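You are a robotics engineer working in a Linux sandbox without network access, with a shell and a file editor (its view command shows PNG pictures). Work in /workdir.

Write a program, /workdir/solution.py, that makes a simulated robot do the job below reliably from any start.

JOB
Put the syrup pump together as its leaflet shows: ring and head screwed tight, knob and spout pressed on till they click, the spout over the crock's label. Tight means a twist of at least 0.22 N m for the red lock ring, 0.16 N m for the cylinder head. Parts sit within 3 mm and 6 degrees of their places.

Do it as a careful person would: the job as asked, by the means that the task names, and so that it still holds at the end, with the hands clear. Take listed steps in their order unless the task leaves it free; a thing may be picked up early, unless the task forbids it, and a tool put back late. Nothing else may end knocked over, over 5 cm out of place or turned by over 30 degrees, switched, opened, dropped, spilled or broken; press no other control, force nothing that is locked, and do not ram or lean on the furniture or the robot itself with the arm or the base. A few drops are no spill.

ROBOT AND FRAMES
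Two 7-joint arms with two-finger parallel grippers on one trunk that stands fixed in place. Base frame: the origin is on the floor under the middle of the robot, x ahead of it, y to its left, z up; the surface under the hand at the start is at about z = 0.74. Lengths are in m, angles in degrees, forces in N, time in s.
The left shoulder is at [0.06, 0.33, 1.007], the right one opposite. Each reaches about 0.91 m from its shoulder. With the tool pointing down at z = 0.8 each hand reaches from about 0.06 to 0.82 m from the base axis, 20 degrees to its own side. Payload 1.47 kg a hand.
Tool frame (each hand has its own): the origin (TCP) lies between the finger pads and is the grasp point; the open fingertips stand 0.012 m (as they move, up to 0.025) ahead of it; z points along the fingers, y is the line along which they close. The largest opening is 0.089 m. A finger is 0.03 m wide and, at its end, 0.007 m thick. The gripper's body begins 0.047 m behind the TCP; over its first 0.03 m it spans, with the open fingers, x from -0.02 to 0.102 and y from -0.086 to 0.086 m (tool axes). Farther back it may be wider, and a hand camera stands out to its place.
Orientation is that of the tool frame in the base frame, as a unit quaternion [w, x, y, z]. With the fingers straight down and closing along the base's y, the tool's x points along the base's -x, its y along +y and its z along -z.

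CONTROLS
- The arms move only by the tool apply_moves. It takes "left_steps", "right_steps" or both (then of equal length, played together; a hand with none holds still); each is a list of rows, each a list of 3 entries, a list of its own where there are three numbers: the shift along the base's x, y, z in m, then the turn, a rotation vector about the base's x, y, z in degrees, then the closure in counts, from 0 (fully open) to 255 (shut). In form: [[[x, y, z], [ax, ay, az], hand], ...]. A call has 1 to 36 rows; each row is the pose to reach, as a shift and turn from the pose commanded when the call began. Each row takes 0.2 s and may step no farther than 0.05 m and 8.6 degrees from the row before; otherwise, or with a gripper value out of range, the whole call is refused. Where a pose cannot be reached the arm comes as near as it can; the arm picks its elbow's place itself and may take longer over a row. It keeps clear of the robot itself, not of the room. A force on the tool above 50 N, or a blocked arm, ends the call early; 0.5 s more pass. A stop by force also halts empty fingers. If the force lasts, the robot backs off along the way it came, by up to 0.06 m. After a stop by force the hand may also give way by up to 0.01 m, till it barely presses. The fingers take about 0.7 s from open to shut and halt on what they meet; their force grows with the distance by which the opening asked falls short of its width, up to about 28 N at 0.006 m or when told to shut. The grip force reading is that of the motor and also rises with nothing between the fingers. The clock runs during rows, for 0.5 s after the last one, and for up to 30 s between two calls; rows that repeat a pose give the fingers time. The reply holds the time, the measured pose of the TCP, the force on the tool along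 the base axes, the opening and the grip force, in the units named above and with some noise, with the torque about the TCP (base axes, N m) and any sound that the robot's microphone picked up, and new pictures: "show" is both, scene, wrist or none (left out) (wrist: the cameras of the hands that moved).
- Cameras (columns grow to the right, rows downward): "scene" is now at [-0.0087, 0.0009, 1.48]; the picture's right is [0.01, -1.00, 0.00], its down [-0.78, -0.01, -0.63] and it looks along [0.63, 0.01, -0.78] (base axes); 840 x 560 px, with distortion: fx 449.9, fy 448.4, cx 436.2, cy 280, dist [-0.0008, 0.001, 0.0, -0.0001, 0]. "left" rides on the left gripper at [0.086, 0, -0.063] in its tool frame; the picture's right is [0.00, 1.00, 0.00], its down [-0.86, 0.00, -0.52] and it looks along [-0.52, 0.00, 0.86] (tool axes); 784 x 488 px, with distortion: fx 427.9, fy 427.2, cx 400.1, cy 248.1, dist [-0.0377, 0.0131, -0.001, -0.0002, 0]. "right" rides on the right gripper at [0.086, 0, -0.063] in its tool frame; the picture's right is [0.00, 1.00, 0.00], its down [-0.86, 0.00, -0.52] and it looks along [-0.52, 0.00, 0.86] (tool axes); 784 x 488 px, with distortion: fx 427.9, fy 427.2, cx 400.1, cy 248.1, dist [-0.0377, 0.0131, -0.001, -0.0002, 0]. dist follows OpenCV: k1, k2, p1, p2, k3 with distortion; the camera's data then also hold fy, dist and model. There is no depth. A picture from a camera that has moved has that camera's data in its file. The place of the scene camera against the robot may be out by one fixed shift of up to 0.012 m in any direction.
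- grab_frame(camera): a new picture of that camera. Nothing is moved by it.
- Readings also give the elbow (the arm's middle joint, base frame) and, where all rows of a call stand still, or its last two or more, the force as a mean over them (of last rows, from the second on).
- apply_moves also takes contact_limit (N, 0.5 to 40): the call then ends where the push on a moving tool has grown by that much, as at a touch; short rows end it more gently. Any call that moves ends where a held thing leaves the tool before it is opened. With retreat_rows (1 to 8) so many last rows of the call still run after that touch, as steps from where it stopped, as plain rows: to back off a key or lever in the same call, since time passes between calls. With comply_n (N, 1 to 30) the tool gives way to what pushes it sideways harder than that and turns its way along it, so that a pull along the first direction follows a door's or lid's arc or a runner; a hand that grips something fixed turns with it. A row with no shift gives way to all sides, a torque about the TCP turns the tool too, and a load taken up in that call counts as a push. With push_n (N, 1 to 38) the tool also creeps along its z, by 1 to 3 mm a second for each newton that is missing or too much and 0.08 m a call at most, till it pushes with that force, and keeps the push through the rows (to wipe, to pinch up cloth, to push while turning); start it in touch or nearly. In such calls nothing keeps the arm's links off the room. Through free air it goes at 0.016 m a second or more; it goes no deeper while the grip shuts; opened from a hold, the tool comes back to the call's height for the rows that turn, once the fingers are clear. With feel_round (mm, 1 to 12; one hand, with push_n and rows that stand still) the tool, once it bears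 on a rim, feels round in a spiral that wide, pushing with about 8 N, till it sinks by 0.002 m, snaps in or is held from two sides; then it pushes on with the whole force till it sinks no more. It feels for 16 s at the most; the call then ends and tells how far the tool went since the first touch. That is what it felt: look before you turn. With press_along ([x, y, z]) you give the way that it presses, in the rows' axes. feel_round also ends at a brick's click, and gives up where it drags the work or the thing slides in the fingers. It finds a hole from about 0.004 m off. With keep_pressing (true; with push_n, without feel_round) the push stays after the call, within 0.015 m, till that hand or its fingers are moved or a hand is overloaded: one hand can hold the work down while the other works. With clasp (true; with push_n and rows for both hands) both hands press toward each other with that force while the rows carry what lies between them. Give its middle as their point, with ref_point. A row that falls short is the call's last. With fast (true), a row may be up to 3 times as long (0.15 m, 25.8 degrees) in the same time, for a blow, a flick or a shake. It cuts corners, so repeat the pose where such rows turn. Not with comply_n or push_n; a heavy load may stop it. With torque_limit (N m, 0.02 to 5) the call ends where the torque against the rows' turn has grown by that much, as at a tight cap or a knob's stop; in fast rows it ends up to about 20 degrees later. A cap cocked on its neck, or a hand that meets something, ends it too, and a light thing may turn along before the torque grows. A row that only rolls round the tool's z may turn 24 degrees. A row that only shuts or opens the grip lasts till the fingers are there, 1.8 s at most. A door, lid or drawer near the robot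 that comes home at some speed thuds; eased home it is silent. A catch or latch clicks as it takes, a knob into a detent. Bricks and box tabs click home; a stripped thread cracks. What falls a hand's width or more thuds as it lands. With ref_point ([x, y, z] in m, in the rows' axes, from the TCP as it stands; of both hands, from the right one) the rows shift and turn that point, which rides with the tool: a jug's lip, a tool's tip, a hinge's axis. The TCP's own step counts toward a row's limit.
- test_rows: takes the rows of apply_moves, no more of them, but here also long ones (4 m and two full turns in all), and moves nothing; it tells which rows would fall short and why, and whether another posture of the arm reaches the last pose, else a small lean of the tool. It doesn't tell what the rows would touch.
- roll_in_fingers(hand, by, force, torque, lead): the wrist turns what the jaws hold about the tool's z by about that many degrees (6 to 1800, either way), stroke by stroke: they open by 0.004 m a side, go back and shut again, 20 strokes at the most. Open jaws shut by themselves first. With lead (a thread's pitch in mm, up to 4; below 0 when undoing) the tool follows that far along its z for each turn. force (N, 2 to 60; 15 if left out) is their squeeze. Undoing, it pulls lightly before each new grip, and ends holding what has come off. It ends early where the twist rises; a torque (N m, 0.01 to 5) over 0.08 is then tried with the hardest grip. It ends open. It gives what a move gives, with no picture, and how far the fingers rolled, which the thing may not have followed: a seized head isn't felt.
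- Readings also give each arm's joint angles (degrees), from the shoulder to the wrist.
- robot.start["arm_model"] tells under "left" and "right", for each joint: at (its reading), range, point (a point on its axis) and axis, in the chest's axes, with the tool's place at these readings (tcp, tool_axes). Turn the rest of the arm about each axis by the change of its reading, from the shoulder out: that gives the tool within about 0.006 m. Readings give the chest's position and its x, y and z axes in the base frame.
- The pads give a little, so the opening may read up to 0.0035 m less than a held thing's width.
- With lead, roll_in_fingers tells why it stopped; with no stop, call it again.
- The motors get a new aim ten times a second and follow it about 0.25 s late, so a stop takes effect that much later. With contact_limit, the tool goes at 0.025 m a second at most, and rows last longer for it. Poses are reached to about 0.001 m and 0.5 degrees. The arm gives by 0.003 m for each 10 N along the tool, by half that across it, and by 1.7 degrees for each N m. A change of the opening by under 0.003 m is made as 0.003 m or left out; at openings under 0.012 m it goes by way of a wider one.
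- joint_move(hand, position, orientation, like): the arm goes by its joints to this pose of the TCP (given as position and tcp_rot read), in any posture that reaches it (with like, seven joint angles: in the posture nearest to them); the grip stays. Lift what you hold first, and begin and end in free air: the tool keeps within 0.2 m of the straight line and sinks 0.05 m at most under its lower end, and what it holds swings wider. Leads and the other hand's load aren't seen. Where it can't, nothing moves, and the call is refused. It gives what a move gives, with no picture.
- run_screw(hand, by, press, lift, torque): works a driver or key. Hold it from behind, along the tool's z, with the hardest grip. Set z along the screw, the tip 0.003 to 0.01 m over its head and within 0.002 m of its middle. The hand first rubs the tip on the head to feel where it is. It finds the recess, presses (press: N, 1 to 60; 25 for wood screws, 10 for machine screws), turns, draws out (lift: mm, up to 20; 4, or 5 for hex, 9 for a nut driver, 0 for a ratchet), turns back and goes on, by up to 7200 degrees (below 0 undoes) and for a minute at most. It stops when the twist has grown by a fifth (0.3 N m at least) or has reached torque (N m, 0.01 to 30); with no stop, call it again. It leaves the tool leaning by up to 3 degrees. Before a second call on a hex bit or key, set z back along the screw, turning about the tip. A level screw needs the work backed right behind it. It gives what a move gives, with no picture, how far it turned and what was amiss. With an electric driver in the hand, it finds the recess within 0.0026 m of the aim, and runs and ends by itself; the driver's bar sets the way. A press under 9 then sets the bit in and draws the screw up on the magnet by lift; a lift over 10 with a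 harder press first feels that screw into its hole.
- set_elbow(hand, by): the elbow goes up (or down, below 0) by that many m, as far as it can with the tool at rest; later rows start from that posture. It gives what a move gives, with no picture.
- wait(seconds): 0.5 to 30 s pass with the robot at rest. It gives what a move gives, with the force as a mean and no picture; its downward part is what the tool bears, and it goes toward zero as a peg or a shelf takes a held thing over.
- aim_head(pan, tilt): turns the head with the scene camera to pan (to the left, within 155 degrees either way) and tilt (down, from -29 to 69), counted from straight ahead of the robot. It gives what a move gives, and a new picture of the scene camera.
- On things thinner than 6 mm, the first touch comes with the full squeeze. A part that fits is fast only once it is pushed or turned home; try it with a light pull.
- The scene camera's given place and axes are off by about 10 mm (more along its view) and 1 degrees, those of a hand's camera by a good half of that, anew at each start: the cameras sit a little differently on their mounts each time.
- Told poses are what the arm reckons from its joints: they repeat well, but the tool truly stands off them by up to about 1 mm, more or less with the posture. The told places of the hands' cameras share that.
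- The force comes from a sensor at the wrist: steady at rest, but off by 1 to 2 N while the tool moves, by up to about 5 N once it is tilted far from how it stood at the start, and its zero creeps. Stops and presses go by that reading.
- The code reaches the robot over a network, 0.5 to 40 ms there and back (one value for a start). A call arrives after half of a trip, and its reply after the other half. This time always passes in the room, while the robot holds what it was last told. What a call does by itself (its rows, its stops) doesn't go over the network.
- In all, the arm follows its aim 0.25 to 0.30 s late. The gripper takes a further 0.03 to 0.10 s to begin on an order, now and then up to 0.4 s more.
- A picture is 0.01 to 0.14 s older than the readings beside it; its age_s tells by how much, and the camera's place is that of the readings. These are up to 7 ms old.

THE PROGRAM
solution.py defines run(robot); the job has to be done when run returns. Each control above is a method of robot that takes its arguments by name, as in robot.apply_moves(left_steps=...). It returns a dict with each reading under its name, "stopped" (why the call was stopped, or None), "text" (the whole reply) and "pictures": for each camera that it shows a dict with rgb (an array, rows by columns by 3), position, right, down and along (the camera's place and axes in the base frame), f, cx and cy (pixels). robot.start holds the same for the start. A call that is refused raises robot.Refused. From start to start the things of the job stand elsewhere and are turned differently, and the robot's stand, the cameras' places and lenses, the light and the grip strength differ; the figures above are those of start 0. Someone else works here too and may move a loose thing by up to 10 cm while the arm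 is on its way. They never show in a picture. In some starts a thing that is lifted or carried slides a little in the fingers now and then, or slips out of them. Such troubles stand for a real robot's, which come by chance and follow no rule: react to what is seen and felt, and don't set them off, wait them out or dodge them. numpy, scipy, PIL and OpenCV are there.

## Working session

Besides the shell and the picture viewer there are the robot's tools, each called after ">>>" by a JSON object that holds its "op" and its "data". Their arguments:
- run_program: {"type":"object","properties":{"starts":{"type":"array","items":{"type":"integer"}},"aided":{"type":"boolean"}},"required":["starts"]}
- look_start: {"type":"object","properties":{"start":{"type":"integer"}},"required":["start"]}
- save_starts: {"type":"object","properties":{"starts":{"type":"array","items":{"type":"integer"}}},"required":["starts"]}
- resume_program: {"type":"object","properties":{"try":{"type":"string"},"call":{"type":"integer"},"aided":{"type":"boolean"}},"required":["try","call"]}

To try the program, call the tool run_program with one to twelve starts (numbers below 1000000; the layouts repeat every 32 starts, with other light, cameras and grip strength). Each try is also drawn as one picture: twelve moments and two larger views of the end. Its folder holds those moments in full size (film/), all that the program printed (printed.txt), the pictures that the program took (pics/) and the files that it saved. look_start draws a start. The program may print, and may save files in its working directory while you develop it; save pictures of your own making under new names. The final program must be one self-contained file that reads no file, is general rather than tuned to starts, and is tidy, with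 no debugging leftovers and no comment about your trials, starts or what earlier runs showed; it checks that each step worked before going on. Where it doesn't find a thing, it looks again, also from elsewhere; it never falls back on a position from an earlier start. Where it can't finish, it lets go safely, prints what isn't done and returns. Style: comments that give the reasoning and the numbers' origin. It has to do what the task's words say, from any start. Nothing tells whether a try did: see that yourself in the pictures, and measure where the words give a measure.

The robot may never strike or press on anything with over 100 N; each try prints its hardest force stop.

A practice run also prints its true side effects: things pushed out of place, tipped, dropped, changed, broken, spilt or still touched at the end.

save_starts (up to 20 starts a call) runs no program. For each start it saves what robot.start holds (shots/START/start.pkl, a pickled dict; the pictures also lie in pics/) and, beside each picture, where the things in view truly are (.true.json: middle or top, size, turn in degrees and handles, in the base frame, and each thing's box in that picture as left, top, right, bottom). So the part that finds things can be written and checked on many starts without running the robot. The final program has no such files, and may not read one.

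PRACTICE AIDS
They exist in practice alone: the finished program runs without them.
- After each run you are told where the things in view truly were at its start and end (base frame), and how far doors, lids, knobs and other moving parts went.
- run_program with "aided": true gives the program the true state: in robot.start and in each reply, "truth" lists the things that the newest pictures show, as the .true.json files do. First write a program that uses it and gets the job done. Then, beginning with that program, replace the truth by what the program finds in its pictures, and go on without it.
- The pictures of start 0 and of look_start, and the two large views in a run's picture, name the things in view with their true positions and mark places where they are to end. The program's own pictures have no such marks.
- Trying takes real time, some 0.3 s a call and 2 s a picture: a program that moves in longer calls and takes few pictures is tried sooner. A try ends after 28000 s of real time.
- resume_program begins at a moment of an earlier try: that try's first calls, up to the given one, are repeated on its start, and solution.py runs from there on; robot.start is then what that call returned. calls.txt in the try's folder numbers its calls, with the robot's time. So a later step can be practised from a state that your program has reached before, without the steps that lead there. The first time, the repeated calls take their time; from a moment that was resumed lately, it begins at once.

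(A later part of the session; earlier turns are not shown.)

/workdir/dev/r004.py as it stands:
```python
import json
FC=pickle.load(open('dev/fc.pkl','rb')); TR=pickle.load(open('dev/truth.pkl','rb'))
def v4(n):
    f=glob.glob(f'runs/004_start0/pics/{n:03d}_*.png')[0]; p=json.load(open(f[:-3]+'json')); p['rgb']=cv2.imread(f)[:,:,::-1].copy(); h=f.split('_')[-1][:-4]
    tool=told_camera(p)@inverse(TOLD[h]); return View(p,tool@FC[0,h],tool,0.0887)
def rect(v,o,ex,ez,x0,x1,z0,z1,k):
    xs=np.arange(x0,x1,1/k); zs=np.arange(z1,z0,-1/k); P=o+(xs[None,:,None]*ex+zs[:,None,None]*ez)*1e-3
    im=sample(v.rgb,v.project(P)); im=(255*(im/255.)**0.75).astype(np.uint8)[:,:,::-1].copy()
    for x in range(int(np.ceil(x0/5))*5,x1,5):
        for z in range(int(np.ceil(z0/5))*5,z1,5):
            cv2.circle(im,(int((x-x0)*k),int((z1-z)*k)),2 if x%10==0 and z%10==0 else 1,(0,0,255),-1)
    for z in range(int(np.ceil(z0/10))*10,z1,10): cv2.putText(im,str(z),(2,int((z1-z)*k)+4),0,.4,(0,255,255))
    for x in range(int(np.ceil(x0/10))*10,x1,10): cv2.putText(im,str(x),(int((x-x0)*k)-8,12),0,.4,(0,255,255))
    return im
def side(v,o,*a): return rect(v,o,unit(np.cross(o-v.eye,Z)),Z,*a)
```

```bash
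cd /workdir; cat src/00_head.py src/10_geom.py src/20_shapes.py src/28_hand.py
```

```text
"""Puts the syrup pump together, in the order of its leaflet."""
from functools import cached_property

import numpy as np
import cv2
from scipy import ndimage
from scipy.spatial import cKDTree
from scipy.spatial.transform import Rotation

# ---------------------------------------------------------------------------------------------
# Poses (4 x 4 matrices; lengths in m, angles in degrees)
# ---------------------------------------------------------------------------------------------

MM = 0.001
X, Y, Z = np.eye(3)
DOWN = np.diag([-1.0, 1.0, -1.0])  # fingers straight down, the camera on the robot's side


def norm(v):
    return np.linalg.norm(v, axis=-1)


def unit(v):
    v = np.asarray(v, float)
    return v / np.maximum(norm(v), 1e-12)[..., None]


def turn(axis, degrees):
    """Rotation matrix (one for each angle, if several are given) about an axis."""
    return Rotation.from_rotvec(np.multiply.outer(np.radians(degrees), axis)).as_matrix()


def turn_vector(rotation):
    return Rotation.from_matrix(rotation).as_rotvec(degrees=True)


def turn_onto(a, b):
    """The shortest rotation that takes direction a to direction b."""
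    return Rotation.align_vectors([unit(b)], [unit(a)])[0].as_matrix()


def angle_between(a, b):
    return np.degrees(np.arccos(np.clip(np.sum(unit(a) * unit(b), -1), -1, 1)))


def wrapped(degrees):
    return (degrees + 180) % 360 - 180


def pose(rotation=np.eye(3), place=(0, 0, 0)):
    place = np.asarray(place, float)
    out = np.zeros(np.broadcast_shapes(rotation.shape[:-2], place.shape[:-1]) + (4, 4))
    out[..., :3, :3], out[..., :3, 3], out[..., 3, 3] = rotation, place, 1
    return out


def inverse(frame):
    return np.linalg.inv(frame)


def carry(frame, points):
    """Points given in a frame (or in each of several), seen from the frame's parent."""
    points = np.asarray(points, float)
    place = frame[..., :3, 3] if points.ndim == 1 else frame[..., None, :3, 3]
    return points @ np.swapaxes(frame[..., :3, :3], -1, -2) + place


def shifted(frame, by):
    return pose(frame[..., :3, :3], frame[..., :3, 3] + by)


def turned(frame, rotation, about):
    """A frame turned about a point, both given in its parent."""
    return pose(rotation, about - rotation @ about) @ frame


def heading(frame):
    """How far a frame's x axis is turned about the vertical."""
    return np.degrees(np.arctan2(frame[..., 1, 0], frame[..., 0, 0]))


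def lean(frame):
    return angle_between(frame[..., :3, 2], Z)


# ---------------------------------------------------------------------------------------------
# Solids. Each tells which points it holds, gives points on its skin, and gives the edges that
# an eye sees of it as rows of (point, direction, length). Their sizes are given in mm.
# ---------------------------------------------------------------------------------------------

def edge_rows(points, directions, lengths):
    lengths = np.broadcast_to(lengths, points.shape[:-1])[..., None]
    directions = np.broadcast_to(directions, points.shape)
    return np.concatenate([points, directions, lengths], -1).reshape(-1, 7)


def spaced(start, end, step):
    """Points spread evenly between two points, at most a step apart."""
    count = int(norm(end - start) / step) + 1
    return start + np.outer((np.arange(count) + 0.5) / count, end - start)


class Turned:
    """A section (radius, height; anticlockwise) swept round an upright axis.

    With half, it is swept round a rectangle of these half sides instead: a box or a tub.
    """

    CELL = 0.2 * MM

    def __init__(self, section, at=(0, 0), half=(0, 0)):
        self.section = np.array(section, float) * MM
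        self.at, self.half = np.array([*at, 0]) * MM, np.array([*half, 0]) * MM
        along = unit(np.roll(self.section, -1, 0) - self.section)
        before = np.roll(along, 1, 0)
        self.normals = along[:, ::-1] * [1, -1]
        self.convex = before[:, 0] * along[:, 1] > before[:, 1] * along[:, 0]
        self.sharp = angle_between(before, along) > 33  # blunter corners show no clear edge
        self.step = 3 * MM if any(half) else 1.5 * MM
        self.feet, self.outward = self._stations()
        self.low = self.section.min(0) - 2 * self.CELL
        cells = np.round((self.section - self.low) / self.CELL).astype(np.int32)
        mask = cv2.fillPoly(np.zeros(cells.max(0)[::-1] + 3, np.uint8), [cells], 1)
        # Shrunk by 0.4 mm, so that a ray that grazes the skin doesn't count as blocked.
        self.mask = cv2.erode(mask, np.ones((5, 5), np.uint8)).T > 0

    def _stations(self):
        count = int(np.clip(self.section[:, 0].max() / MM, 6, 18))
        signs = np.array([[1, 1, 0], [-1, 1, 0], [-1, -1, 0], [1, -1, 0], [1, 1, 0]])
        corners = self.at + signs * self.half
        feet, angles = [], []
        for i in range(4):
            run = list(spaced(corners[i], corners[i + 1], self.step)) if self.half.any() else []
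            feet += [corners[i]] * count + run
            angles += list(90 * (i + (np.arange(count) + 0.5) / count)) + [90 * (i + 1)] * len(run)
        return np.array(feet), turn(Z, angles) @ X

    def _swept(self, section):
        return self.feet[:, None] + self.outward[:, None] * section[:, :1] + Z * section[:, 1:]

    def holds(self, points):
        beyond = abs(points[..., :2] - self.at[:2]) - self.half[:2]
        radius = np.maximum(norm(np.maximum(beyond, 0)), 1 * MM)
        cells = np.round((np.stack([radius, points[..., 2]], -1) - self.low) / self.CELL)
        cells = np.clip(cells.astype(int), 0, np.array(self.mask.shape) - 1)
        return self.mask[cells[..., 0], cells[..., 1]]

    def skin(self):
        ends = zip(self.section, np.roll(self.section, -1, 0))
        section = np.vstack([self.section] + [spaced(a, b, 3 * MM) for a, b in ends])
        points = [self._swept(section).reshape(-1, 3)]
        if self.half.any():
            x, y = np.meshgrid(*[np.arange(-h, h, 4 * MM) for h in self.half[:2]])
            flat = np.c_[x.ravel(), y.ravel(), np.zeros(x.size)] + self.at
            points += [flat + z * Z for radius, z in self.section if radius == 0]
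        return np.vstack(points)

    def edges(self, eye):
        corners = self._swept(self.section)
        normals = self.outward[:, None] * self.normals[:, :1] + Z * self.normals[:, 1:]
        facing = np.sum(normals * (eye - corners), -1)
        front, front_before = facing > 0, np.roll(facing > 0, 1, 1)
        shown = ((front != front_before) & self.convex) | (front & front_before & self.sharp)
        shown &= self.section[:, 0] > 0
        lengths = norm(np.roll(corners, 1, 0) - np.roll(corners, -1, 0)) / 2
        rows = [edge_rows(corners, np.cross(Z, self.outward)[:, None], lengths)[shown.ravel()]]
        # Where a face turns away from the eye between two stations, its flank is an outline.
        for i, j in zip(*np.nonzero(front != np.roll(front, 1, 0))):
            share = facing[i, j] / (facing[i, j] - facing[i - 1, j])
            ring = corners[i] + share * (corners[i - 1] - corners[i])
            a, b = ring[j], ring[(j + 1) % len(ring)]
            points = spaced(a, b, self.step)
            rows.append(edge_rows(points, unit(b - a), norm(b - a) / len(points)))
        return np.vstack(rows)


class Pierced(Turned):
    """A plate with round holes, each given as (x, radius)."""

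    def __init__(self, half, thickness, holes):
        super().__init__([(0, 0), (0.5, 0), (0.5, thickness), (0, thickness)],
                         half=np.subtract(half, 0.5))
        self.holes = np.array(holes) * MM
        # A ring lines each hole; its outer corner is buried in the plate and never shows.
        self.linings = [Turned([(r, 0), (r + 4, thickness / 2), (r, thickness)], (x, 0))
                        for x, r in holes]

    def holds(self, points):
        clear = [norm(points[..., :2] - [x, 0]) > r + 0.4 * MM for x, r in self.holes]
        return super().holds(points) & np.all(clear, 0)

    def edges(self, eye):
        rims = np.vstack([lining.edges(eye) for lining in self.linings])
        buried = np.isclose(rims[:, 2], self.section[-1, 1] / 2)
        return np.vstack([super().edges(eye), rims[~buried]])


class Tube:
    """A round bar along a finely divided path."""

    def __init__(self, path, radius):
        self.path, self.radius = np.array(path) * MM, radius * MM
        self.steps = np.gradient(self.path, axis=0)
        self.tree = cKDTree(self.path)

    def holds(self, points):
        return np.isfinite(self.tree.query(points, distance_upper_bound=0.85 * self.radius)[0])

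    def skin(self):
        spokes = turn(Z, np.arange(0, 360, 30)) @ X * self.radius
        return np.vstack([point + spokes @ turn_onto(Z, step).T
                          for point, step in zip(self.path, self.steps)])

    def edges(self, eye):
        side = unit(np.cross(self.steps, eye - self.path)) * self.radius
        return edge_rows(np.stack([self.path + side, self.path - side]), unit(self.steps),
                         norm(self.steps))


class Ball:
    """A ball that rests on its frame's origin."""

    CIRCLE = turn(Z, np.arange(0, 360, 9)) @ X

    def __init__(self, radius):
        self.radius = radius * MM
        self.middle = self.radius * Z

    def holds(self, points):
        return norm(points - self.middle) < 0.95 * self.radius

    def skin(self):
        return self.middle + self.radius * np.vstack(self.CIRCLE @ turn(X, np.arange(0, 180, 15)))

    def edges(self, eye):
        toward = unit(eye - self.middle)
        spokes = self.CIRCLE @ turn_onto(Z, toward).T
        return edge_rows(self.middle + self.radius * spokes, np.cross(toward, spokes),
                         2 * np.pi * self.radius / len(spokes))


class Shape:
    """Solids joined into one rigid thing."""

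    sign = 0  # either side of an edge may be the brighter one

    def __init__(self, *solids):
        self.solids = solids
        skin = np.vstack([solid.skin() for solid in solids])
        self.low, self.high = skin.min(0), skin.max(0)
        self.middle, self.height = (self.low + self.high) / 2, self.high[2]
        self.reach = norm(skin - self.middle).max()
        self.skin = skin[np.unique(np.round(skin / (2 * MM)), axis=0, return_index=True)[1]]

    def hides(self, points, eye):
        """For each point, whether the shape is in the eye's way (both in the shape's frame)."""
        rays = eye - points + 1e-9
        near, far = (self.low - points) / rays, (self.high - points) / rays
        enter = np.maximum(np.minimum(near, far).max(1), 0)
        leave = np.minimum(np.maximum(near, far).min(1), 1)
        hit = leave > enter
        if hit.any():
            shares = np.linspace(enter[hit], leave[hit], int(self.reach / (2 * MM)) + 12, axis=1)
            probes = points[hit, None] + shares[..., None] * rays[hit, None]
            hit[hit] = np.any([solid.holds(probes).any(1) for solid in self.solids], 0)
        return hit

    def edges(self, eye):
        rows = np.vstack([solid.edges(eye) for solid in self.solids])
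        return rows[~self.hides(rows[:, :3], eye)]


# ---------------------------------------------------------------------------------------------
# The hand, in its tool frame (figures from the robot's description)
# ---------------------------------------------------------------------------------------------

WIDEST = 0.0889
CAMERA = pose(turn(Y, -31) @ turn(Z, 90), [0.086, 0, -0.063])  # its nominal place


def fingertip(opening):
    """How far the fingertips stand ahead of the TCP: they swing on 55 mm links."""
    return np.sqrt(0.055 ** 2 - (opening / 2 - 0.009) ** 2) - 0.030


def finger_boxes(opening):
    """Both fingers as boxes (low, high): the thin end, the thicker shank and the knuckle."""
    one = np.array([[[-16, 0, -19], [16, 7, 0]], [[-16, 0, -37], [16, 14, -19]],
                    [[-14, 2, -68], [14, 34, -37]]]) * MM + [0, opening / 2, fingertip(opening)]
    return np.vstack([one, np.sort(one * [1, -1, 1], axis=1)])


def hand_boxes(opening):
    """The fingers, the palm, the body behind it, the camera and the wrist's housing."""
    rest = [[[-22, -52, -80], [22, 52, -47]], [[-38, -50, -150], [38, 50, -80]],
            [[66, -16, -90], [106, 16, -60]], [[38, -8, -120], [90, 8, -80]],
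            [[-45, -45, -290], [45, 45, -150]]]
    return np.vstack([finger_boxes(opening), np.array(rest) * MM])


def box_corners(box):
    return np.stack(np.meshgrid(*box.T), -1).reshape(-1, 3)


def gap_to_boxes(points, boxes):
    """Distance of points from the nearest of some boxes; below zero inside one."""
    beyond = abs(points[..., None, :] - boxes.mean(1)) - np.ptp(boxes, axis=1) / 2
    return (norm(np.maximum(beyond, 0)) + np.minimum(beyond.max(-1), 0)).min(-1)
```

```bash
cd /workdir; cat src/30_view.py src/50_chain.py
```

```text
# ---------------------------------------------------------------------------------------------
# Pictures, and fitting shapes to their edges
# ---------------------------------------------------------------------------------------------

def told_camera(picture):
    axes = np.transpose([picture['right'], picture['down'], picture['along']])
    return pose(Rotation.from_matrix(axes).as_matrix(), picture['position'])


def sample(image, pixels):
    return cv2.remap(image, pixels.astype(np.float32), None, cv2.INTER_CUBIC)


def disc(radius):
    return cv2.getStructuringElement(cv2.MORPH_ELLIPSE, (2 * int(radius) + 1,) * 2)


class View:
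    """A picture, freed of distortion, with the pose of its camera."""

    def __init__(self, picture, camera, tool=None, opening=None):
        self.focal = np.array([picture['f'], picture['fy']])
        self.centre = np.array([picture['cx'], picture['cy']])
        lens = np.vstack([np.c_[np.diag(self.focal), self.centre], Z])
        self.rgb = cv2.undistort(picture['rgb'], lens, np.asarray(picture['dist'], float))
        self.camera, self.eye, self.tool, self.opening = camera, camera[:3, 3], tool, opening
        self.open = np.pad(np.ones(np.array(self.rgb.shape[:2]) - 10, np.uint8), 5)
        if tool is not None:
            for box in finger_boxes(opening):
                self.blind(carry(tool, box_corners(box + [[-0.7 * MM], [0.7 * MM]])))

    def blind(self, points):
        """Leaves out the part of the picture that these points span."""
        cv2.fillConvexPoly(self.open, cv2.convexHull(self.project(points).astype(np.int32)), 0)

    def project(self, points):
        local = (points - self.eye) @ self.camera[:3, :3]
        return local[..., :2] / np.maximum(local[..., 2:], 0.01) * self.focal + self.centre

    def scale(self, points):
        """Pixels for each metre across the view, at these points."""
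        return self.focal[0] / np.maximum((points - self.eye) @ self.camera[:3, 2], 0.01)

    def at(self, image, pixels):
        """The values of an image of this view at the nearest pixels."""
        index = np.clip(pixels + 0.5, 0, np.array(self.open.shape[::-1]) - 1).astype(int)
        return image[index[..., 1], index[..., 0]]

    def sees(self, points, others=()):
        """Which points are in the picture, and hidden by none of the other (shape, pose)."""
        seen = self.at(self.open, self.project(points)) > 0
        for shape, frame in others:
            back = inverse(frame)
            seen[seen] = ~shape.hides(carry(back, points[seen]), carry(back, self.eye))
        return seen

    def across(self, points, directions):
        """The normals, in the picture, of edges that run in these directions."""
        along = self.project(points + directions * 1e-4) - self.project(points)
        return unit(along)[:, ::-1] * [1, -1]

    def outline(self, shape, frame, others=()):
        """The visible edges of a shape: points, normals in the picture and lengths in pixels."""
        rows = shape.edges(carry(inverse(frame), self.eye))
        rows = rows[self.sees(carry(frame, rows[:, :3]), others)]
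        points, directions = carry(frame, rows[:, :3]), rows[:, 3:6] @ frame[:3, :3].T
        ends = self.project(points + directions * rows[:, 6:])
        return points, self.across(points, directions), norm(ends - self.project(points))

    def rates(self, points, normals, about):
        """Pixels that edges move for a turn (degrees) about a point and for a shift (mm)."""
        slope = np.sum(normals * (self.project(points) - self.centre) / self.focal, 1)
        shift = np.c_[normals, -slope] @ self.camera[:3, :3].T * self.scale(points)[:, None]
        return np.c_[np.radians(np.cross(points - about, shift)), shift * MM]

    @cached_property
    def gradient(self):
        """Change per pixel of each colour, to the right and downward.

        The square root evens out the contrast between dark and bright parts of the picture.
        """
        image = np.sqrt(cv2.GaussianBlur(self.rgb.astype(np.float32), (0, 0), 0.7) + 8) * 23
        return [cv2.Scharr(image, -1, *order) / 32 for order in ((1, 0), (0, 1))]

    @cached_property
    def grain(self):
        """The gradient that noise alone gives; most of any picture is plain surface."""
        return np.quantile(norm(self.gradient[0][::4, ::4]), 0.4) + 0.2

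    def edges_near(self, points, normals, radius, signs=0):
        """Offset (pixels) and clearness (0 to 1) of the likeliest edge along each normal.

        Where a sign is given, only an edge that gets brighter that way along the normal counts.
        """
        offsets = np.arange(-np.ceil(radius) - 0.5, np.ceil(radius) + 0.6, 0.5)
        pixels = self.project(points)[:, None] + offsets[:, None] * normals[:, None]
        right, down = (sample(part, pixels) for part in self.gradient)
        nx, ny = normals.T[..., None, None]
        across = right * nx + down * ny
        strength = norm(across)
        clear = np.maximum(strength - 1.5 * norm(right * ny - down * nx) - 1.5 * self.grain, 0)
        clear *= across.sum(-1) * np.reshape(signs, (-1, 1)) >= 0
        clear = (clear / (clear + 5))[:, 1:-1]
        before, here, after = strength[:, :-2], strength[:, 1:-1], strength[:, 2:]
        clear *= (here > before) & (here >= after)
        best = np.arange(len(points)), np.argmax(clear * np.exp(-(offsets[1:-1] / radius) ** 2), 1)
        peak = (before - after)[best] / np.minimum((before - 2 * here + after)[best], -1e-6) / 4
        return np.where(clear[best] > 0, offsets[best[1] + 1] + peak, 0), clear[best]


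def fit(shape, guess, views, slack, reach=6, others=(), axes=np.eye(3)):
    """Moves a shape until its edges lie on those of the views. Gives the pose and the match.

    slack is the expected error of the guess about (degrees) and along (mm) the given axes;
    reach is how far (mm) edges are looked for at first. The match is the share of the outline
    that lies on a clear edge.
    """
    frame, moved, match = guess, np.zeros(6), 0
    stiffness = 1 / np.square(slack, dtype=float)
    for distance in np.geomspace(reach, 0.7, 3 + int(2 * np.log2(reach + 1))) * MM:
        middle = carry(frame, shape.middle)
        square, pull, found, whole = np.diag(stiffness), -stiffness * moved, 0, 30
        for view in views:
            points, normals, lengths = view.outline(shape, frame, others)
            if len(points) == 0:
                continue
            radius = max(distance * view.scale(middle), 2)
            offsets, clear = view.edges_near(points, normals, radius, shape.sign)
            # Errors along an edge go together: some 8 pixels of it count as one measurement.
            spread = 0.3 * radius
            weights = lengths / 8 * clear / (spread ** 2 + offsets ** 2)
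            rates = view.rates(points, normals, middle) @ np.kron(np.eye(2), axes)
            square += rates.T @ (rates * weights[:, None])
            pull += rates.T @ (weights * offsets)
            found += lengths @ (clear * np.exp(-(offsets / (0.8 * radius)) ** 2))
            whole += lengths.sum()
        step = np.linalg.solve(square, pull)
        moved += step
        frame = shifted(turned(frame, turn(axes @ step[:3], 1), middle), axes @ step[3:] * MM)
        match = found / whole
    return frame, match


# The straight edges that outline a finger for its own camera, in mm from the middle of the
# pad's end (x, y outward, z): two ends, and the side on which the background lies.
FINGER_EDGES = np.array([[[15.85, 7.0, -15.0], [15.85, 7.0, -5.0], [1, 1, 0]],
                         [[-14.75, 0.15, -21.0], [-14.75, 0.15, -6.0], [-1, -1, 0]],
                         [[-10.0, 0.2, -1.05], [10.0, 0.2, -1.05], [0, -1, 1]],
                         [[15.3, 2.2, -1.7], [15.3, 6.0, -1.7], [1, 0, 1]],
                         [[7.75, 14.0, -33.0], [7.75, 14.0, -20.0], [1, 1, 0]]]) * MM


def camera_in_tool(shots):
    """Where a hand's camera truly sits, from (picture, opening) of its own black fingers.

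    Gives that pose and the share of the fingers' edges that were found where it puts them.
    """
    count = 12
    line = np.linspace(FINGER_EDGES[:, 0], FINGER_EDGES[:, 1], count, axis=1).reshape(-1, 3)
    directions = np.repeat(unit(FINGER_EDGES[:, 1] - FINGER_EDGES[:, 0]), count, 0)
    outside = np.repeat(FINGER_EDGES[:, 2], count, 0)

    def finger_edges(camera):
        for picture, opening in shots:
            view = View(picture, camera)
            for side in np.array([[1, 1, 1], [1, -1, 1]]):
                points = (line + [0, opening / 2, fingertip(opening)]) * side
                normals = view.across(points, directions * side)
                away = view.project(points + outside * side) - view.project(points)
                yield view, points, normals * np.sign(np.sum(normals * away, 1))[:, None]

    # The camera may be 15 mm off: first try all shifts for dark inside and bright outside.
    shifts = np.mgrid[-18:18:25j, -18:18:25j, -18:18:25j].reshape(3, -1).T * MM
    contrast = 0
    for view, points, normals in finger_edges(CAMERA):
        light = np.log(cv2.GaussianBlur(view.rgb.max(2), (0, 0), 1.5) + 10.0)
        pixels = view.project(points[::2] - shifts[:, None])
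        step = view.at(light, pixels + 5 * normals[::2]) - view.at(light, pixels - 5 * normals[::2])
        contrast = contrast + np.tanh(2 * step).sum(1)
    camera = shifted(CAMERA, shifts[np.argmax(contrast)])
    for radius in (7, 5, 4, 3, 2, 2):
        rows = [np.c_[view.rates(points, normals, camera[:3, 3]),
                      np.transpose(view.edges_near(points, normals, radius, 1))][view.sees(points)]
                for view, points, normals in finger_edges(camera)]
        rates, offsets, clear = np.split(np.vstack(rows), [6, 7], 1)
        weights = clear ** 2 / np.hypot(0.25 * radius, offsets)
        step = -np.linalg.lstsq(rates * weights, offsets * weights, rcond=None)[0][:, 0]
        camera = shifted(turned(camera, turn(step[:3], 1), camera[:3, 3]), step[3:] * MM)
    return camera, np.mean((clear > 0.3) & (abs(offsets) < 0.7))


# ---------------------------------------------------------------------------------------------
# The arms
# ---------------------------------------------------------------------------------------------

class Chain:
    """Kinematics of one arm, from the model that the robot tells, for many postures at once."""

    # Elbow up and the arm in one upright plane: this keeps its links far from the bench.
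    EASY = np.array([0, 20, 0, 90, 0, 70, 0.0])

    def __init__(self, model, chest):
        self.zero = np.array(model['at'])
        self.low, self.high = np.array(model['range']).T
        self.points = carry(chest, model['point'])
        self.axes = unit(model['axis']) @ chest[:3, :3].T
        tool_axes = Rotation.from_matrix(np.transpose(model['tool_axes'])).as_matrix()
        self.tool = chest @ pose(tool_axes, model['tcp'])
        self.shoulder = self.points[0]

    def forward(self, joints):
        """The tool's pose, and a point on each joint's axis with that axis."""
        frame = np.tile(np.eye(4), (len(joints), 1, 1))
        points, axes = [], []
        for i, (point, axis) in enumerate(zip(self.points, self.axes)):
            points.append(carry(frame, point))
            axes.append(frame[:, :3, :3] @ axis)
            rotation = turn(axis, joints[:, i] - self.zero[i])
            frame = frame @ pose(rotation, point - rotation @ point)
        return frame @ self.tool, np.stack(points, 1), np.stack(axes, 1)

    def solve(self, goals, seed=None):
        """Postures for tool poses by damped least squares, and which of the poses they reach.

        Without a seed the spare freedom is drawn toward EASY. With one the posture changes as
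        little as it can, as the robot's does over short rows, and the last joint isn't unwound.
        """
        if seed is None:
            joints = np.tile(self.EASY, (len(goals), 1))
            wrist = carry(goals, -0.25 * Z) - self.shoulder
            joints[:, 0] = np.degrees(np.arctan2(wrist[:, 1], wrist[:, 0])) * self.axes[0, 2]
            seen = inverse(self.forward(joints)[0]) @ goals
            joints[:, 6] = heading(seen) * np.sign(self.axes[6] @ self.tool[:3, 2])
        else:
            joints = np.array(np.broadcast_to(seed, (len(goals), 7)), float)
        rounds = 24 if seed is None else 10
        for i in range(rounds):
            tool, points, axes = self.forward(joints)
            # A radian of the tool's turn counts like 0.2 m, about the length of the hand.
            twist = np.radians(turn_vector(goals[:, :3, :3] @ np.swapaxes(tool[:, :3, :3], 1, 2)))
            error = np.hstack([goals[:, :3, 3] - tool[:, :3, 3], 0.2 * twist])
            rates = np.dstack([np.cross(axes, tool[:, None, :3, 3] - points), 0.2 * axes])
            pull = np.zeros_like(joints)
            if seed is None and i < rounds - 6:
                pull[:, [2, 4]] = -np.radians(joints[:, [2, 4]]) * [0.5, 0.15]
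            rest = error - np.einsum('njk,nj->nk', rates, pull)
            square = np.swapaxes(rates, 1, 2) @ rates + 1e-4 * np.eye(6)
            step = np.degrees(pull + (rates @ np.linalg.solve(square, rest[..., None]))[..., 0])
            joints += step / np.maximum(1, abs(step).max(1, keepdims=True) / 25)
            joints[:, :6] = np.clip(joints[:, :6], self.low[:6], self.high[:6])
            # The elbow is stretched straight at about 19 degrees; stay on the bent side.
            joints[:, 3] = np.maximum(joints[:, 3], 30)
        if seed is None:
            joints[:, 6] = wrapped(joints[:, 6])
        return joints, (norm(error) < 1 * MM) & (self.room(joints) > 4)

    def room(self, joints):
        """Degrees left to the nearest end of a joint's range."""
        return np.minimum(joints - self.low, self.high - joints).min(-1)
```

```bash
cd /workdir; cat dev/models0.py dev/lib0.py dev/explore3.py; cat dev/cal2.py | head -60; cat dev/mont.py
```

```text
def bent(corners, radii):
    corners=np.array(corners,float); path=[corners[0]]
    for a,b,c,r in zip(corners,corners[1:],corners[2:],radii):
        u,v=unit(b-a),unit(c-b); ang=angle_between(u,v); ax=unit(np.cross(u,v))
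        s=b-u*r*np.tan(np.radians(ang/2)); m=s+r*np.cross(ax,u)
        path+=list(m+turn(ax,np.linspace(0,ang,12))@(s-m))
    path=np.array(path+[corners[-1]]); d=np.r_[0,np.cumsum(norm(np.diff(path,axis=0)))]
    t=np.linspace(0,d[-1],80); return np.stack([np.interp(t,d,c) for c in path.T],1)
def slab(z0,z1,r,at,half): return Turned([(0,z0),(r,z0),(r,z1),(0,z1)],at,(half[0]-r,half[1]-r))
def m_crock(a=85,b=50,h=100,w=4,r=12,fl=4):
    arc=[(r-w/2+w/2*np.cos(t),h-w/2+w/2*np.sin(t)) for t in np.linspace(0,np.pi,7)]
    return Shape(Turned([(0,0),(r-3,0),(r-1,1),(r,3)]+arc+[(r-w,fl+3),(r-w-.8,fl+1.5),(r-w-1.6,fl+.6),(r-w-3,fl),(0,fl)],half=(a-r,b-r)))
def m_body(xc=-40.5,xr=49.5,rc=19,bc=15.3,hc=128.7,rf=25,zf0=91.5,zf1=95,rr=11,br=7.5,hr=128,zb=11,zb0=3,wb=12,xf=61,wf=7,zft=5,ch=1.2,ch2=1.2,lb=78):
    return Shape(Turned([(bc,zb),(rc,zb),(rc,zf0),(rf,zf0),(rf,zf1),(rc,zf1),(rc,hc-2*ch),(rc-ch,hc),(bc,hc)],(xc,0)),
                 Turned([(br,zb),(rr,zb),(rr,hr-2*ch2),(rr-ch2,hr),(br,hr)],(xr,0)),
                 slab(zb0,zb,2,(0,0),(lb,wb)),slab(0,zft,2,(xf,0),(wf,43)),slab(0,zft,2,(-xf,0),(wf,43)))
def m_cover(a=87,b=52,t=2,xc=-41,xr=49,rc=20.5,rr=12.8,xf=11.8,wf=3,lf=21.5,h=16):
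    return Shape(Pierced((a,b),t,[(xc,rc),(xr,rr)]),slab(t,h,1,(xf,0),(wf,lf)))
def m_ring(ro=27.6,ri=20,h=12): return Shape(Turned([(ri,0),(ro,0),(ro,h),(ri,h)]))
def m_collar(ro=13,ri=6.5,h=12): return m_ring(ro,ri,h)
def m_head(ro=24.7,ri=6.6,h=17,c=1.7,cz=1.7,zi=12): return Shape(Turned([(20,0),(ro,0),(ro,h-cz),(ro-c,h),(ri,h),(ri,zi),(20,zi)]))
def m_knob(rb=9.5,rn=10.5,zn=5,z1=12,z2=21,ro=19.8,rt=14,h=27): return Shape(Turned([(6,0),(rb,0),(rn,zn),(ro,z1),(ro,z2),(rt,h),(0,h),(0,12),(6,12)]))
def m_plunger(rp=14.5,hp=15,rr=5.7,h=95,c=1,c2=1.5): return Shape(Turned([(0,0),(rp-c,0),(rp,2*c),(rp,hp),(rr,hp),(rr,h-2*c2),(rr-c2,h),(0,h)]))
def m_spout(rs=15,hs=21,hc=28,rc=8,rt=5.5,z1=50.5,x2=68,x3=74,z3=32,b1=9,b2=9,ri=11.5):
    return Shape(Turned([(ri,0),(rs,0),(rs,hs),(rc,hc),(0,hc),(0,18),(ri,18)]),Tube(bent([(0,0,hc),(0,0,z1),(x2,0,z1),(x3,0,z3)],(b1,b2)),rt))
def m_spring(r=13,w=0.9,n=10,h=70,hand=1):
    t=np.linspace(0,1,300); a=hand*2*np.pi*n*t
    return Shape(Tube(np.c_[r*np.cos(a),r*np.sin(a),w+(h-2*w)*t],w))
def m_big(r=9.5): return Shape(Ball(r))
def m_small(r=6.5): return Shape(Ball(r))
def m_board(a=135,b=100,h=8): return Shape(slab(0,h,2,(0,0),(a,b)))
MAKE={'syrup crock':m_crock,'pump body':m_body,'crock cover':m_cover,'red lock ring':m_ring,'portion collar':m_collar,'cylinder head':m_head,'pump knob':m_knob,'plunger':m_plunger,'pump spout':m_spout,'pump spring':m_spring,'large valve ball':m_big,'small valve ball':m_small,'drying board':m_board}
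import pickle,glob,sys,time,inspect
for f in ['src/00_head.py','src/10_geom.py','src/20_shapes.py','src/28_hand.py','src/30_view.py','dev/models0.py']: exec(open('/workdir/'+f).read())
np.set_printoptions(suppress=True,linewidth=200)
CAM=pose(Rotation.from_matrix(np.array([[0,1,0],[-0.857,0,-0.515],[-0.515,0,0.857]]).T).as_matrix(),[0.086,0,-0.063])
TOLD={'left':pose(turn(Y,-0.14)@CAM[:3,:3],[.08552,.00007,-.06221]),'right':pose(turn(Y,-0.14)@CAM[:3,:3],[.08764,-.0002,-.06468])}
def D(x): return pose(Rotation.from_rotvec(np.radians(x[:3])).as_matrix(),np.array(x[3:6])*1e-3)
class V:
    def __init__(s,e):
        p=e['pic']; s.e=e; s.hand=e['hand']; s.tag=e['tag']
        s.K=np.array([[p['f'],0,p['cx']],[0,p['fy'],p['cy']],[0,0,1]])
        s.rgb=cv2.undistort(p['rgb'],s.K,p['dist']); s.sm=cv2.GaussianBlur(s.rgb.astype(np.float32),(0,0),0.7)
        s.told=pose(Rotation.from_matrix(np.array([p['right'],p['down'],p['along']]).T).as_matrix(),p['position'])
        if s.hand!='scene': s.tool=s.told@inverse(TOLD[s.hand]); s.cam=s.tool@CAM; s.w=e['read'][s.hand+'_width']
    def px(s,P,cam=None):
        c=carry(inverse(s.cam if cam is None else cam),P); return (c@s.K.T)[...,:2]/np.maximum(c[...,2:],1e-3)
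    def ok(s,u): return (u[:,0]>8)&(u[:,0]<775)&(u[:,1]>8)&(u[:,1]<480)&~((u[:,1]>315)&((abs(u[:,0]-160)<125)|(abs(u[:,0]-650)<125)))
    def find(s,u,n,R):
        o=np.arange(-R-1,R+1.01,0.5); t=n[:,::-1]*[1,-1]
        prof=0
        for k in(-1,0,1):
            g=(u[:,None]+k*t[:,None]+o[:,None]*n[:,None]).astype(np.float32); prof=prof+cv2.remap(s.sm,g,None,cv2.INTER_CUBIC)/3
        g=norm(prof[:,2:]-prof[:,:-2]); o=o[1:-1]
        pk=(g[:,1:-1]>=g[:,2:])&(g[:,1:-1]>g[:,:-2])&(g[:,1:-1]>5)
        sc=pk*(g[:,1:-1]/(g[:,1:-1]+15))*np.exp(-0.5*(o[1:-1]/(0.7*R))**2)
        i=sc.argmax(1); k=np.arange(len(u)); a,b,c=g[k,i],g[k,i+1],g[k,i+2]
        return o[i+1]+0.25*(a-c)/np.minimum(a-2*b+c,-1e-6)*(sc.max(1)>0),(sc.max(1)>0)*b/(b+15)
def outline(v,shape,T,others=()):
    r=shape.edges(carry(inverse(T),v.cam[:3,3])); P=carry(T,r[:,:3]); u=v.px(P); k=v.ok(u)
    for sh,To in others:
        if k.any(): k[k]=~sh.hides(carry(inverse(To),P[k]),carry(inverse(To),v.cam[:3,3]))
    r,P,u=r[k],P[k],u[k]
    t=v.px(carry(T,r[:,:3]+r[:,3:6]*r[:,6:]*0.1))-u
    return r[:,:3],u,unit(t)[:,::-1]*[1,-1],np.minimum(norm(t)*10,4)/3
def truepose(t,shape):
    R=turn(Z,t['yaw']-90); c=np.array(t['centre']); T=pose(R,c-R@shape.middle); T[2,3]=t['foot_top_z'][0]; return T
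def load(s):
    log=pickle.load(open(f'/workdir/runs/006_start{s}/log.pkl','rb'))
    th={(t['name'],tuple(np.round(t['centre'],2))):t for e in log for t in e['truth']}
    return [V(e) for e in log if e['hand']!='scene'],[t for t in th.values() if t['name'] in MAKE]
def crop(v,shape,T,size=300,others=(),pad=1.25):
    p,u,n,w=outline(v,shape,T,others); c=v.px(carry(T,shape.skin)); m=(c.min(0)+c.max(0))/2; r=(c.max(0)-c.min(0)).max()/2*pad; k=size/2/r
    A=np.array([[k,0,size/2-k*m[0]],[0,k,size/2-k*m[1]]])
    im=cv2.warpAffine(v.rgb,A,(size,size),flags=cv2.INTER_CUBIC); im=(255*(im/255.)**0.8).astype(np.uint8)[:,:,::-1].copy()
    for q in u: cv2.circle(im,tuple(np.round((A@[*q,1])*8).astype(int)),6,(255,0,255),-1,cv2.LINE_AA,3)
    return im[::-1,::-1]
def sheet(ims,cols,f='/workdir/dev/a.png'):
    ims=list(ims)
    while len(ims)%cols: ims.append(0*ims[0])
    cv2.imwrite(f,np.vstack([np.hstack(ims[i:i+cols]) for i in range(0,len(ims),cols)]))
import time, pickle
CAM=pose(Rotation.from_matrix(np.array([[0,1,0],[-0.857,0,-0.515],[-0.515,0,0.857]]).T).as_matrix(),[0.086,0,-0.063])
def view(t,dist,yaw,pitch,roll=0):
    R=turn(Z,yaw)@turn(Y,31-pitch)@DOWN@turn(CAM[:3,2],roll)
    c=np.array(t)-dist*R@CAM[:3,2]
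    return pose(R,c-R@CAM[:3,3])
def run(robot):
    s=robot.start; out=open('log.txt','w')
    chest=pose(np.array(s['chest axes']).T,s['chest position'])
    ch={h:Chain(s['arm_model'][h],chest) for h in ('left','right')}
    log=[]; last=[s]
    def jm(h,T):
        q,ok=ch[h].solve(T[None])
        if not ok[0]: print('no ik',h,T[:3,3].round(3),q.round(),file=out); return False
        try:
            r=robot.joint_move(hand=h,position=T[:3,3].tolist(),orientation=Rotation.from_matrix(T[:3,:3]).as_quat(scalar_first=True).tolist(),like=q[0].tolist())
        except robot.Refused as e:
            print('refused',h,T[:3,3].round(3),q.round(),e,file=out); return False
        last[0]=r
        return True
    def snap(h,tag):
        last[0]=robot.wait(seconds=0.5)
        r=robot.grab_frame(camera=h)
        log.append(dict(hand=h,tag=tag,pic=r['pictures'][h],truth=r['truth'],read={k:v for k,v in last[0].items() if k not in('pictures','text','arm_model','truth')}))
    def grip(h,c):
        last[0]=r=robot.apply_moves(**{h+'_steps':[[[0,0,0],[0,0,0],c]]*2})
    def up(h):
        d=max(1.0-last[0][h+'_position'][2],0.001); n=int(d/0.04)+1
        last[0]=robot.apply_moves(**{h+'_steps':[[[-0.3*d*(i+1)/n,0,d*(i+1)/n],[0,0,0],0] for i in range(n)]})
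    park={'left':pose(turn(Z,-60)@DOWN,[0.3,0.5,1.08]),'right':pose(turn(Z,60)@DOWN,[0.3,-0.5,1.08])}
    jm('right',park['right']); jm('left',park['left']); snap('scene','scene')
    things={(t['name'],tuple(t['centre'])):t for t in log[0]['truth']+s['truth']}
    crock=np.array([c for (n,c) in things if n=='syrup crock'][0])
    for h,sg in (('left',1),('right',-1)):
        P=[crock[0]-0.08,crock[1]+sg*0.07,0.94]
        az=np.degrees(np.arctan2(P[1]-sg*.33,P[0]-.06))
        jm(h,pose(turn(Z,az-20)@DOWN,P[:2]+[1.0])); jm(h,pose(turn(Z,az-20)@DOWN,P)); snap(h,'ring')
        for i in range(8):
            last[0]=robot.apply_moves(**{h+'_steps':[[[0,0,0],[0,0,-8*(k+1)],0] for k in range(5)]}); snap(h,'ring')
        jm(h,pose(turn(Z,az+20)@DOWN,[crock[0]-0.19,crock[1]+sg*0.07,0.94]))
        for c in (0,100,200,0):
            grip(h,c); snap(h,'finger')
        up(h)
        for dx,dy,yaw,pitch in [(0.03,0.2,60,25),(0.1,0.12,10,31),(-0.02,0.17,-50,25),(0.08,0.08,-90,31),(-0.1,0.12,-130,20)]:
            for k in range(6):
                if jm(h,view([crock[0]+dx-0.02*k,crock[1]+sg*dy,0.74],0.36,sg*(yaw-4*k),pitch)): snap(h,'survey'); break
        for (n,c),t in things.items():
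            if not any(k in n for k in('pump','ring','head','plunger','collar','ball','crock')): continue
            if (c[1]>0.02)!=(sg>0): continue
            big=n in('syrup crock','pump body','crock cover')
            got=0
            for yaw in (-45,45,0,-90,90,-20,20):
                for pitch in (31,45):
                    T=view(c,0.24,yaw,pitch)
                    if T[2,3]<0.90: T=shifted(T,-(0.90-T[2,3])/abs((T@CAM)[2,2])*(T@CAM)[:3,2])
                    if ch[h].solve(T[None])[1][0]: break
                else: continue
                up(h)
                jm(h,shifted(T,[-0.03,0,0.05]))
                if jm(h,T): snap(h,n); got+=1
                if got==(1 if 'ball' in n else 2): break
        up(h); jm(h,park[h])
    pickle.dump(log,open('log.pkl','wb'))
exec(open('/workdir/dev/lib0.py').read()); exec(open('/workdir/dev/r004.py').read())
PAR={'syrup crock':dict(w=5),'pump body':dict(xc=-40,xr=50,bc=15.2,hc=128.6,zf0=92,zf1=94.5,br=7.7,hr=128.6,zb=10,zb0=2,wb=12.7,xf=60.3,wf=7.5,ch=.9,ch2=.6),'crock cover':dict(xc=-40,xr=50,rc=20,rr=12,xf=12,lf=22),'red lock ring':dict(ro=27.6,ri=19.45),'portion collar':dict(ri=6.6),'cylinder head':dict(ri=6.5,zi=14,cz=2),'pump knob':dict(z2=21.5,rt=16,ro=20),'plunger':dict(rp=14.7,rr=5.9,c2=1.3),'small valve ball':dict(r=6.35)}
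SH={n:f(**PAR.get(n,{})) for n,f in MAKE.items()}
USE=['syrup crock','red lock ring','portion collar','large valve ball','small valve ball','crock cover','cylinder head','pump body','pump knob']
f=lambda E:np.r_[turn_vector(E[:3,:3]),E[:3,3]*1e3].round(2)
def bundle(vs,things,C,sched):
    obs=[t for t in things if t['tilt']==0 and t['name'] in USE]
    T0=[truepose(t,SH[t['name']]) for t in obs]; Ts=[T.copy() for T in T0]
    for R in sched:
        N=6+6*len(obs); H=np.zeros((N,N)); g=np.zeros(N); rs=[]
        for v in vs:
            v.camera=v.tool@C; v.eye=v.camera[:3,3]
            for i,t in enumerate(obs):
                sh=SH[t['name']]
                if not v.sees(carry(Ts[i],sh.skin[::20])).any(): continue
                P,n,w=v.outline(sh,Ts[i],[(SH[o['name']],Ts[j]) for j,o in enumerate(obs) if j!=i and o['name'] in('syrup crock','pump body')])
                if len(P)<10: continue
                d,q=v.edges_near(P,n,R); w=w/3*q/(1+(d/(0.3*R))**2)*min(1,150/len(P))**.5; rs.append(d[q>0.4])
                J=np.c_[-v.rates(P,n,v.tool[:3,3])@np.kron(np.eye(2),v.tool[:3,:3]),v.rates(P,n,Ts[i][:3,3])@np.kron(np.eye(2),Ts[i][:3,:3])]
                ix=np.r_[0:6,6+6*i:12+6*i]; H[np.ix_(ix,ix)]+=J.T@(J*w[:,None]); g[ix]+=J.T@(w*d)
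        H/=10; g/=10
        for i in range(len(obs)):
            x=f(inverse(Ts[i])@T0[i]); k=1/np.array([.002,.002,1,1,1,0.1])**2*(R/2)**2; ix=np.arange(6+6*i,12+6*i)
            H[ix,ix]+=k; g[ix]+=k*x
        x=np.linalg.solve(H+1e-3*np.eye(N),g); C=D(x[:6])@C; Ts=[T@D(x[6+6*i:12+6*i]) for i,T in enumerate(Ts)]
    return C,np.median(abs(np.concatenate(rs))),np.mean([T[:3,3]-U[:3,3] for T,U in zip(Ts,T0)],0)*1e3
if __name__=='__main__':
  for s in map(int,sys.argv[1:]):
    log=pickle.load(open(f'/workdir/runs/006_start{s}/log.pkl','rb')); out={}
    for h in('left','right'):
        vs=[]
        for e in log:
            if e['hand']==h and e['tag']!='finger': tool=told_camera(e['pic'])@inverse(TOLD[h]); vs.append(View(e['pic'],tool@FC[s,h],tool,0.0887))
        C,m,off=bundle(vs,TR[s],FC[s,h],(5,4,3,3,2,2)); out[h]=C
        print(s,h,f(FC[s,h]@inverse(C)),round(m,2),off.round(1),flush=True)
    pickle.dump(out,open(f'dev/cal2_{s}.pkl','wb'))
import sys,cv2,numpy as np,glob,os
# usage: mont.py out cols scale rot files...
out,cols,sc,rot=sys.argv[1],int(sys.argv[2]),float(sys.argv[3]),int(sys.argv[4])
ims=[]
for f in sys.argv[5:]:
    im=cv2.imread(f)
    if rot: im=im[::-1,::-1].copy()
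    im=cv2.resize(im,(int(784*sc),int(488*sc)),interpolation=cv2.INTER_AREA if sc<1 else cv2.INTER_CUBIC)
    cv2.putText(im,os.path.basename(f)[:-4],(5,20),0,0.6,(0,255,255),2); ims.append(im)
while len(ims)%cols: ims.append(np.zeros_like(ims[0]))
cv2.imwrite(out,np.vstack([np.hstack(ims[i:i+cols]) for i in range(0,len(ims),cols)]))
```

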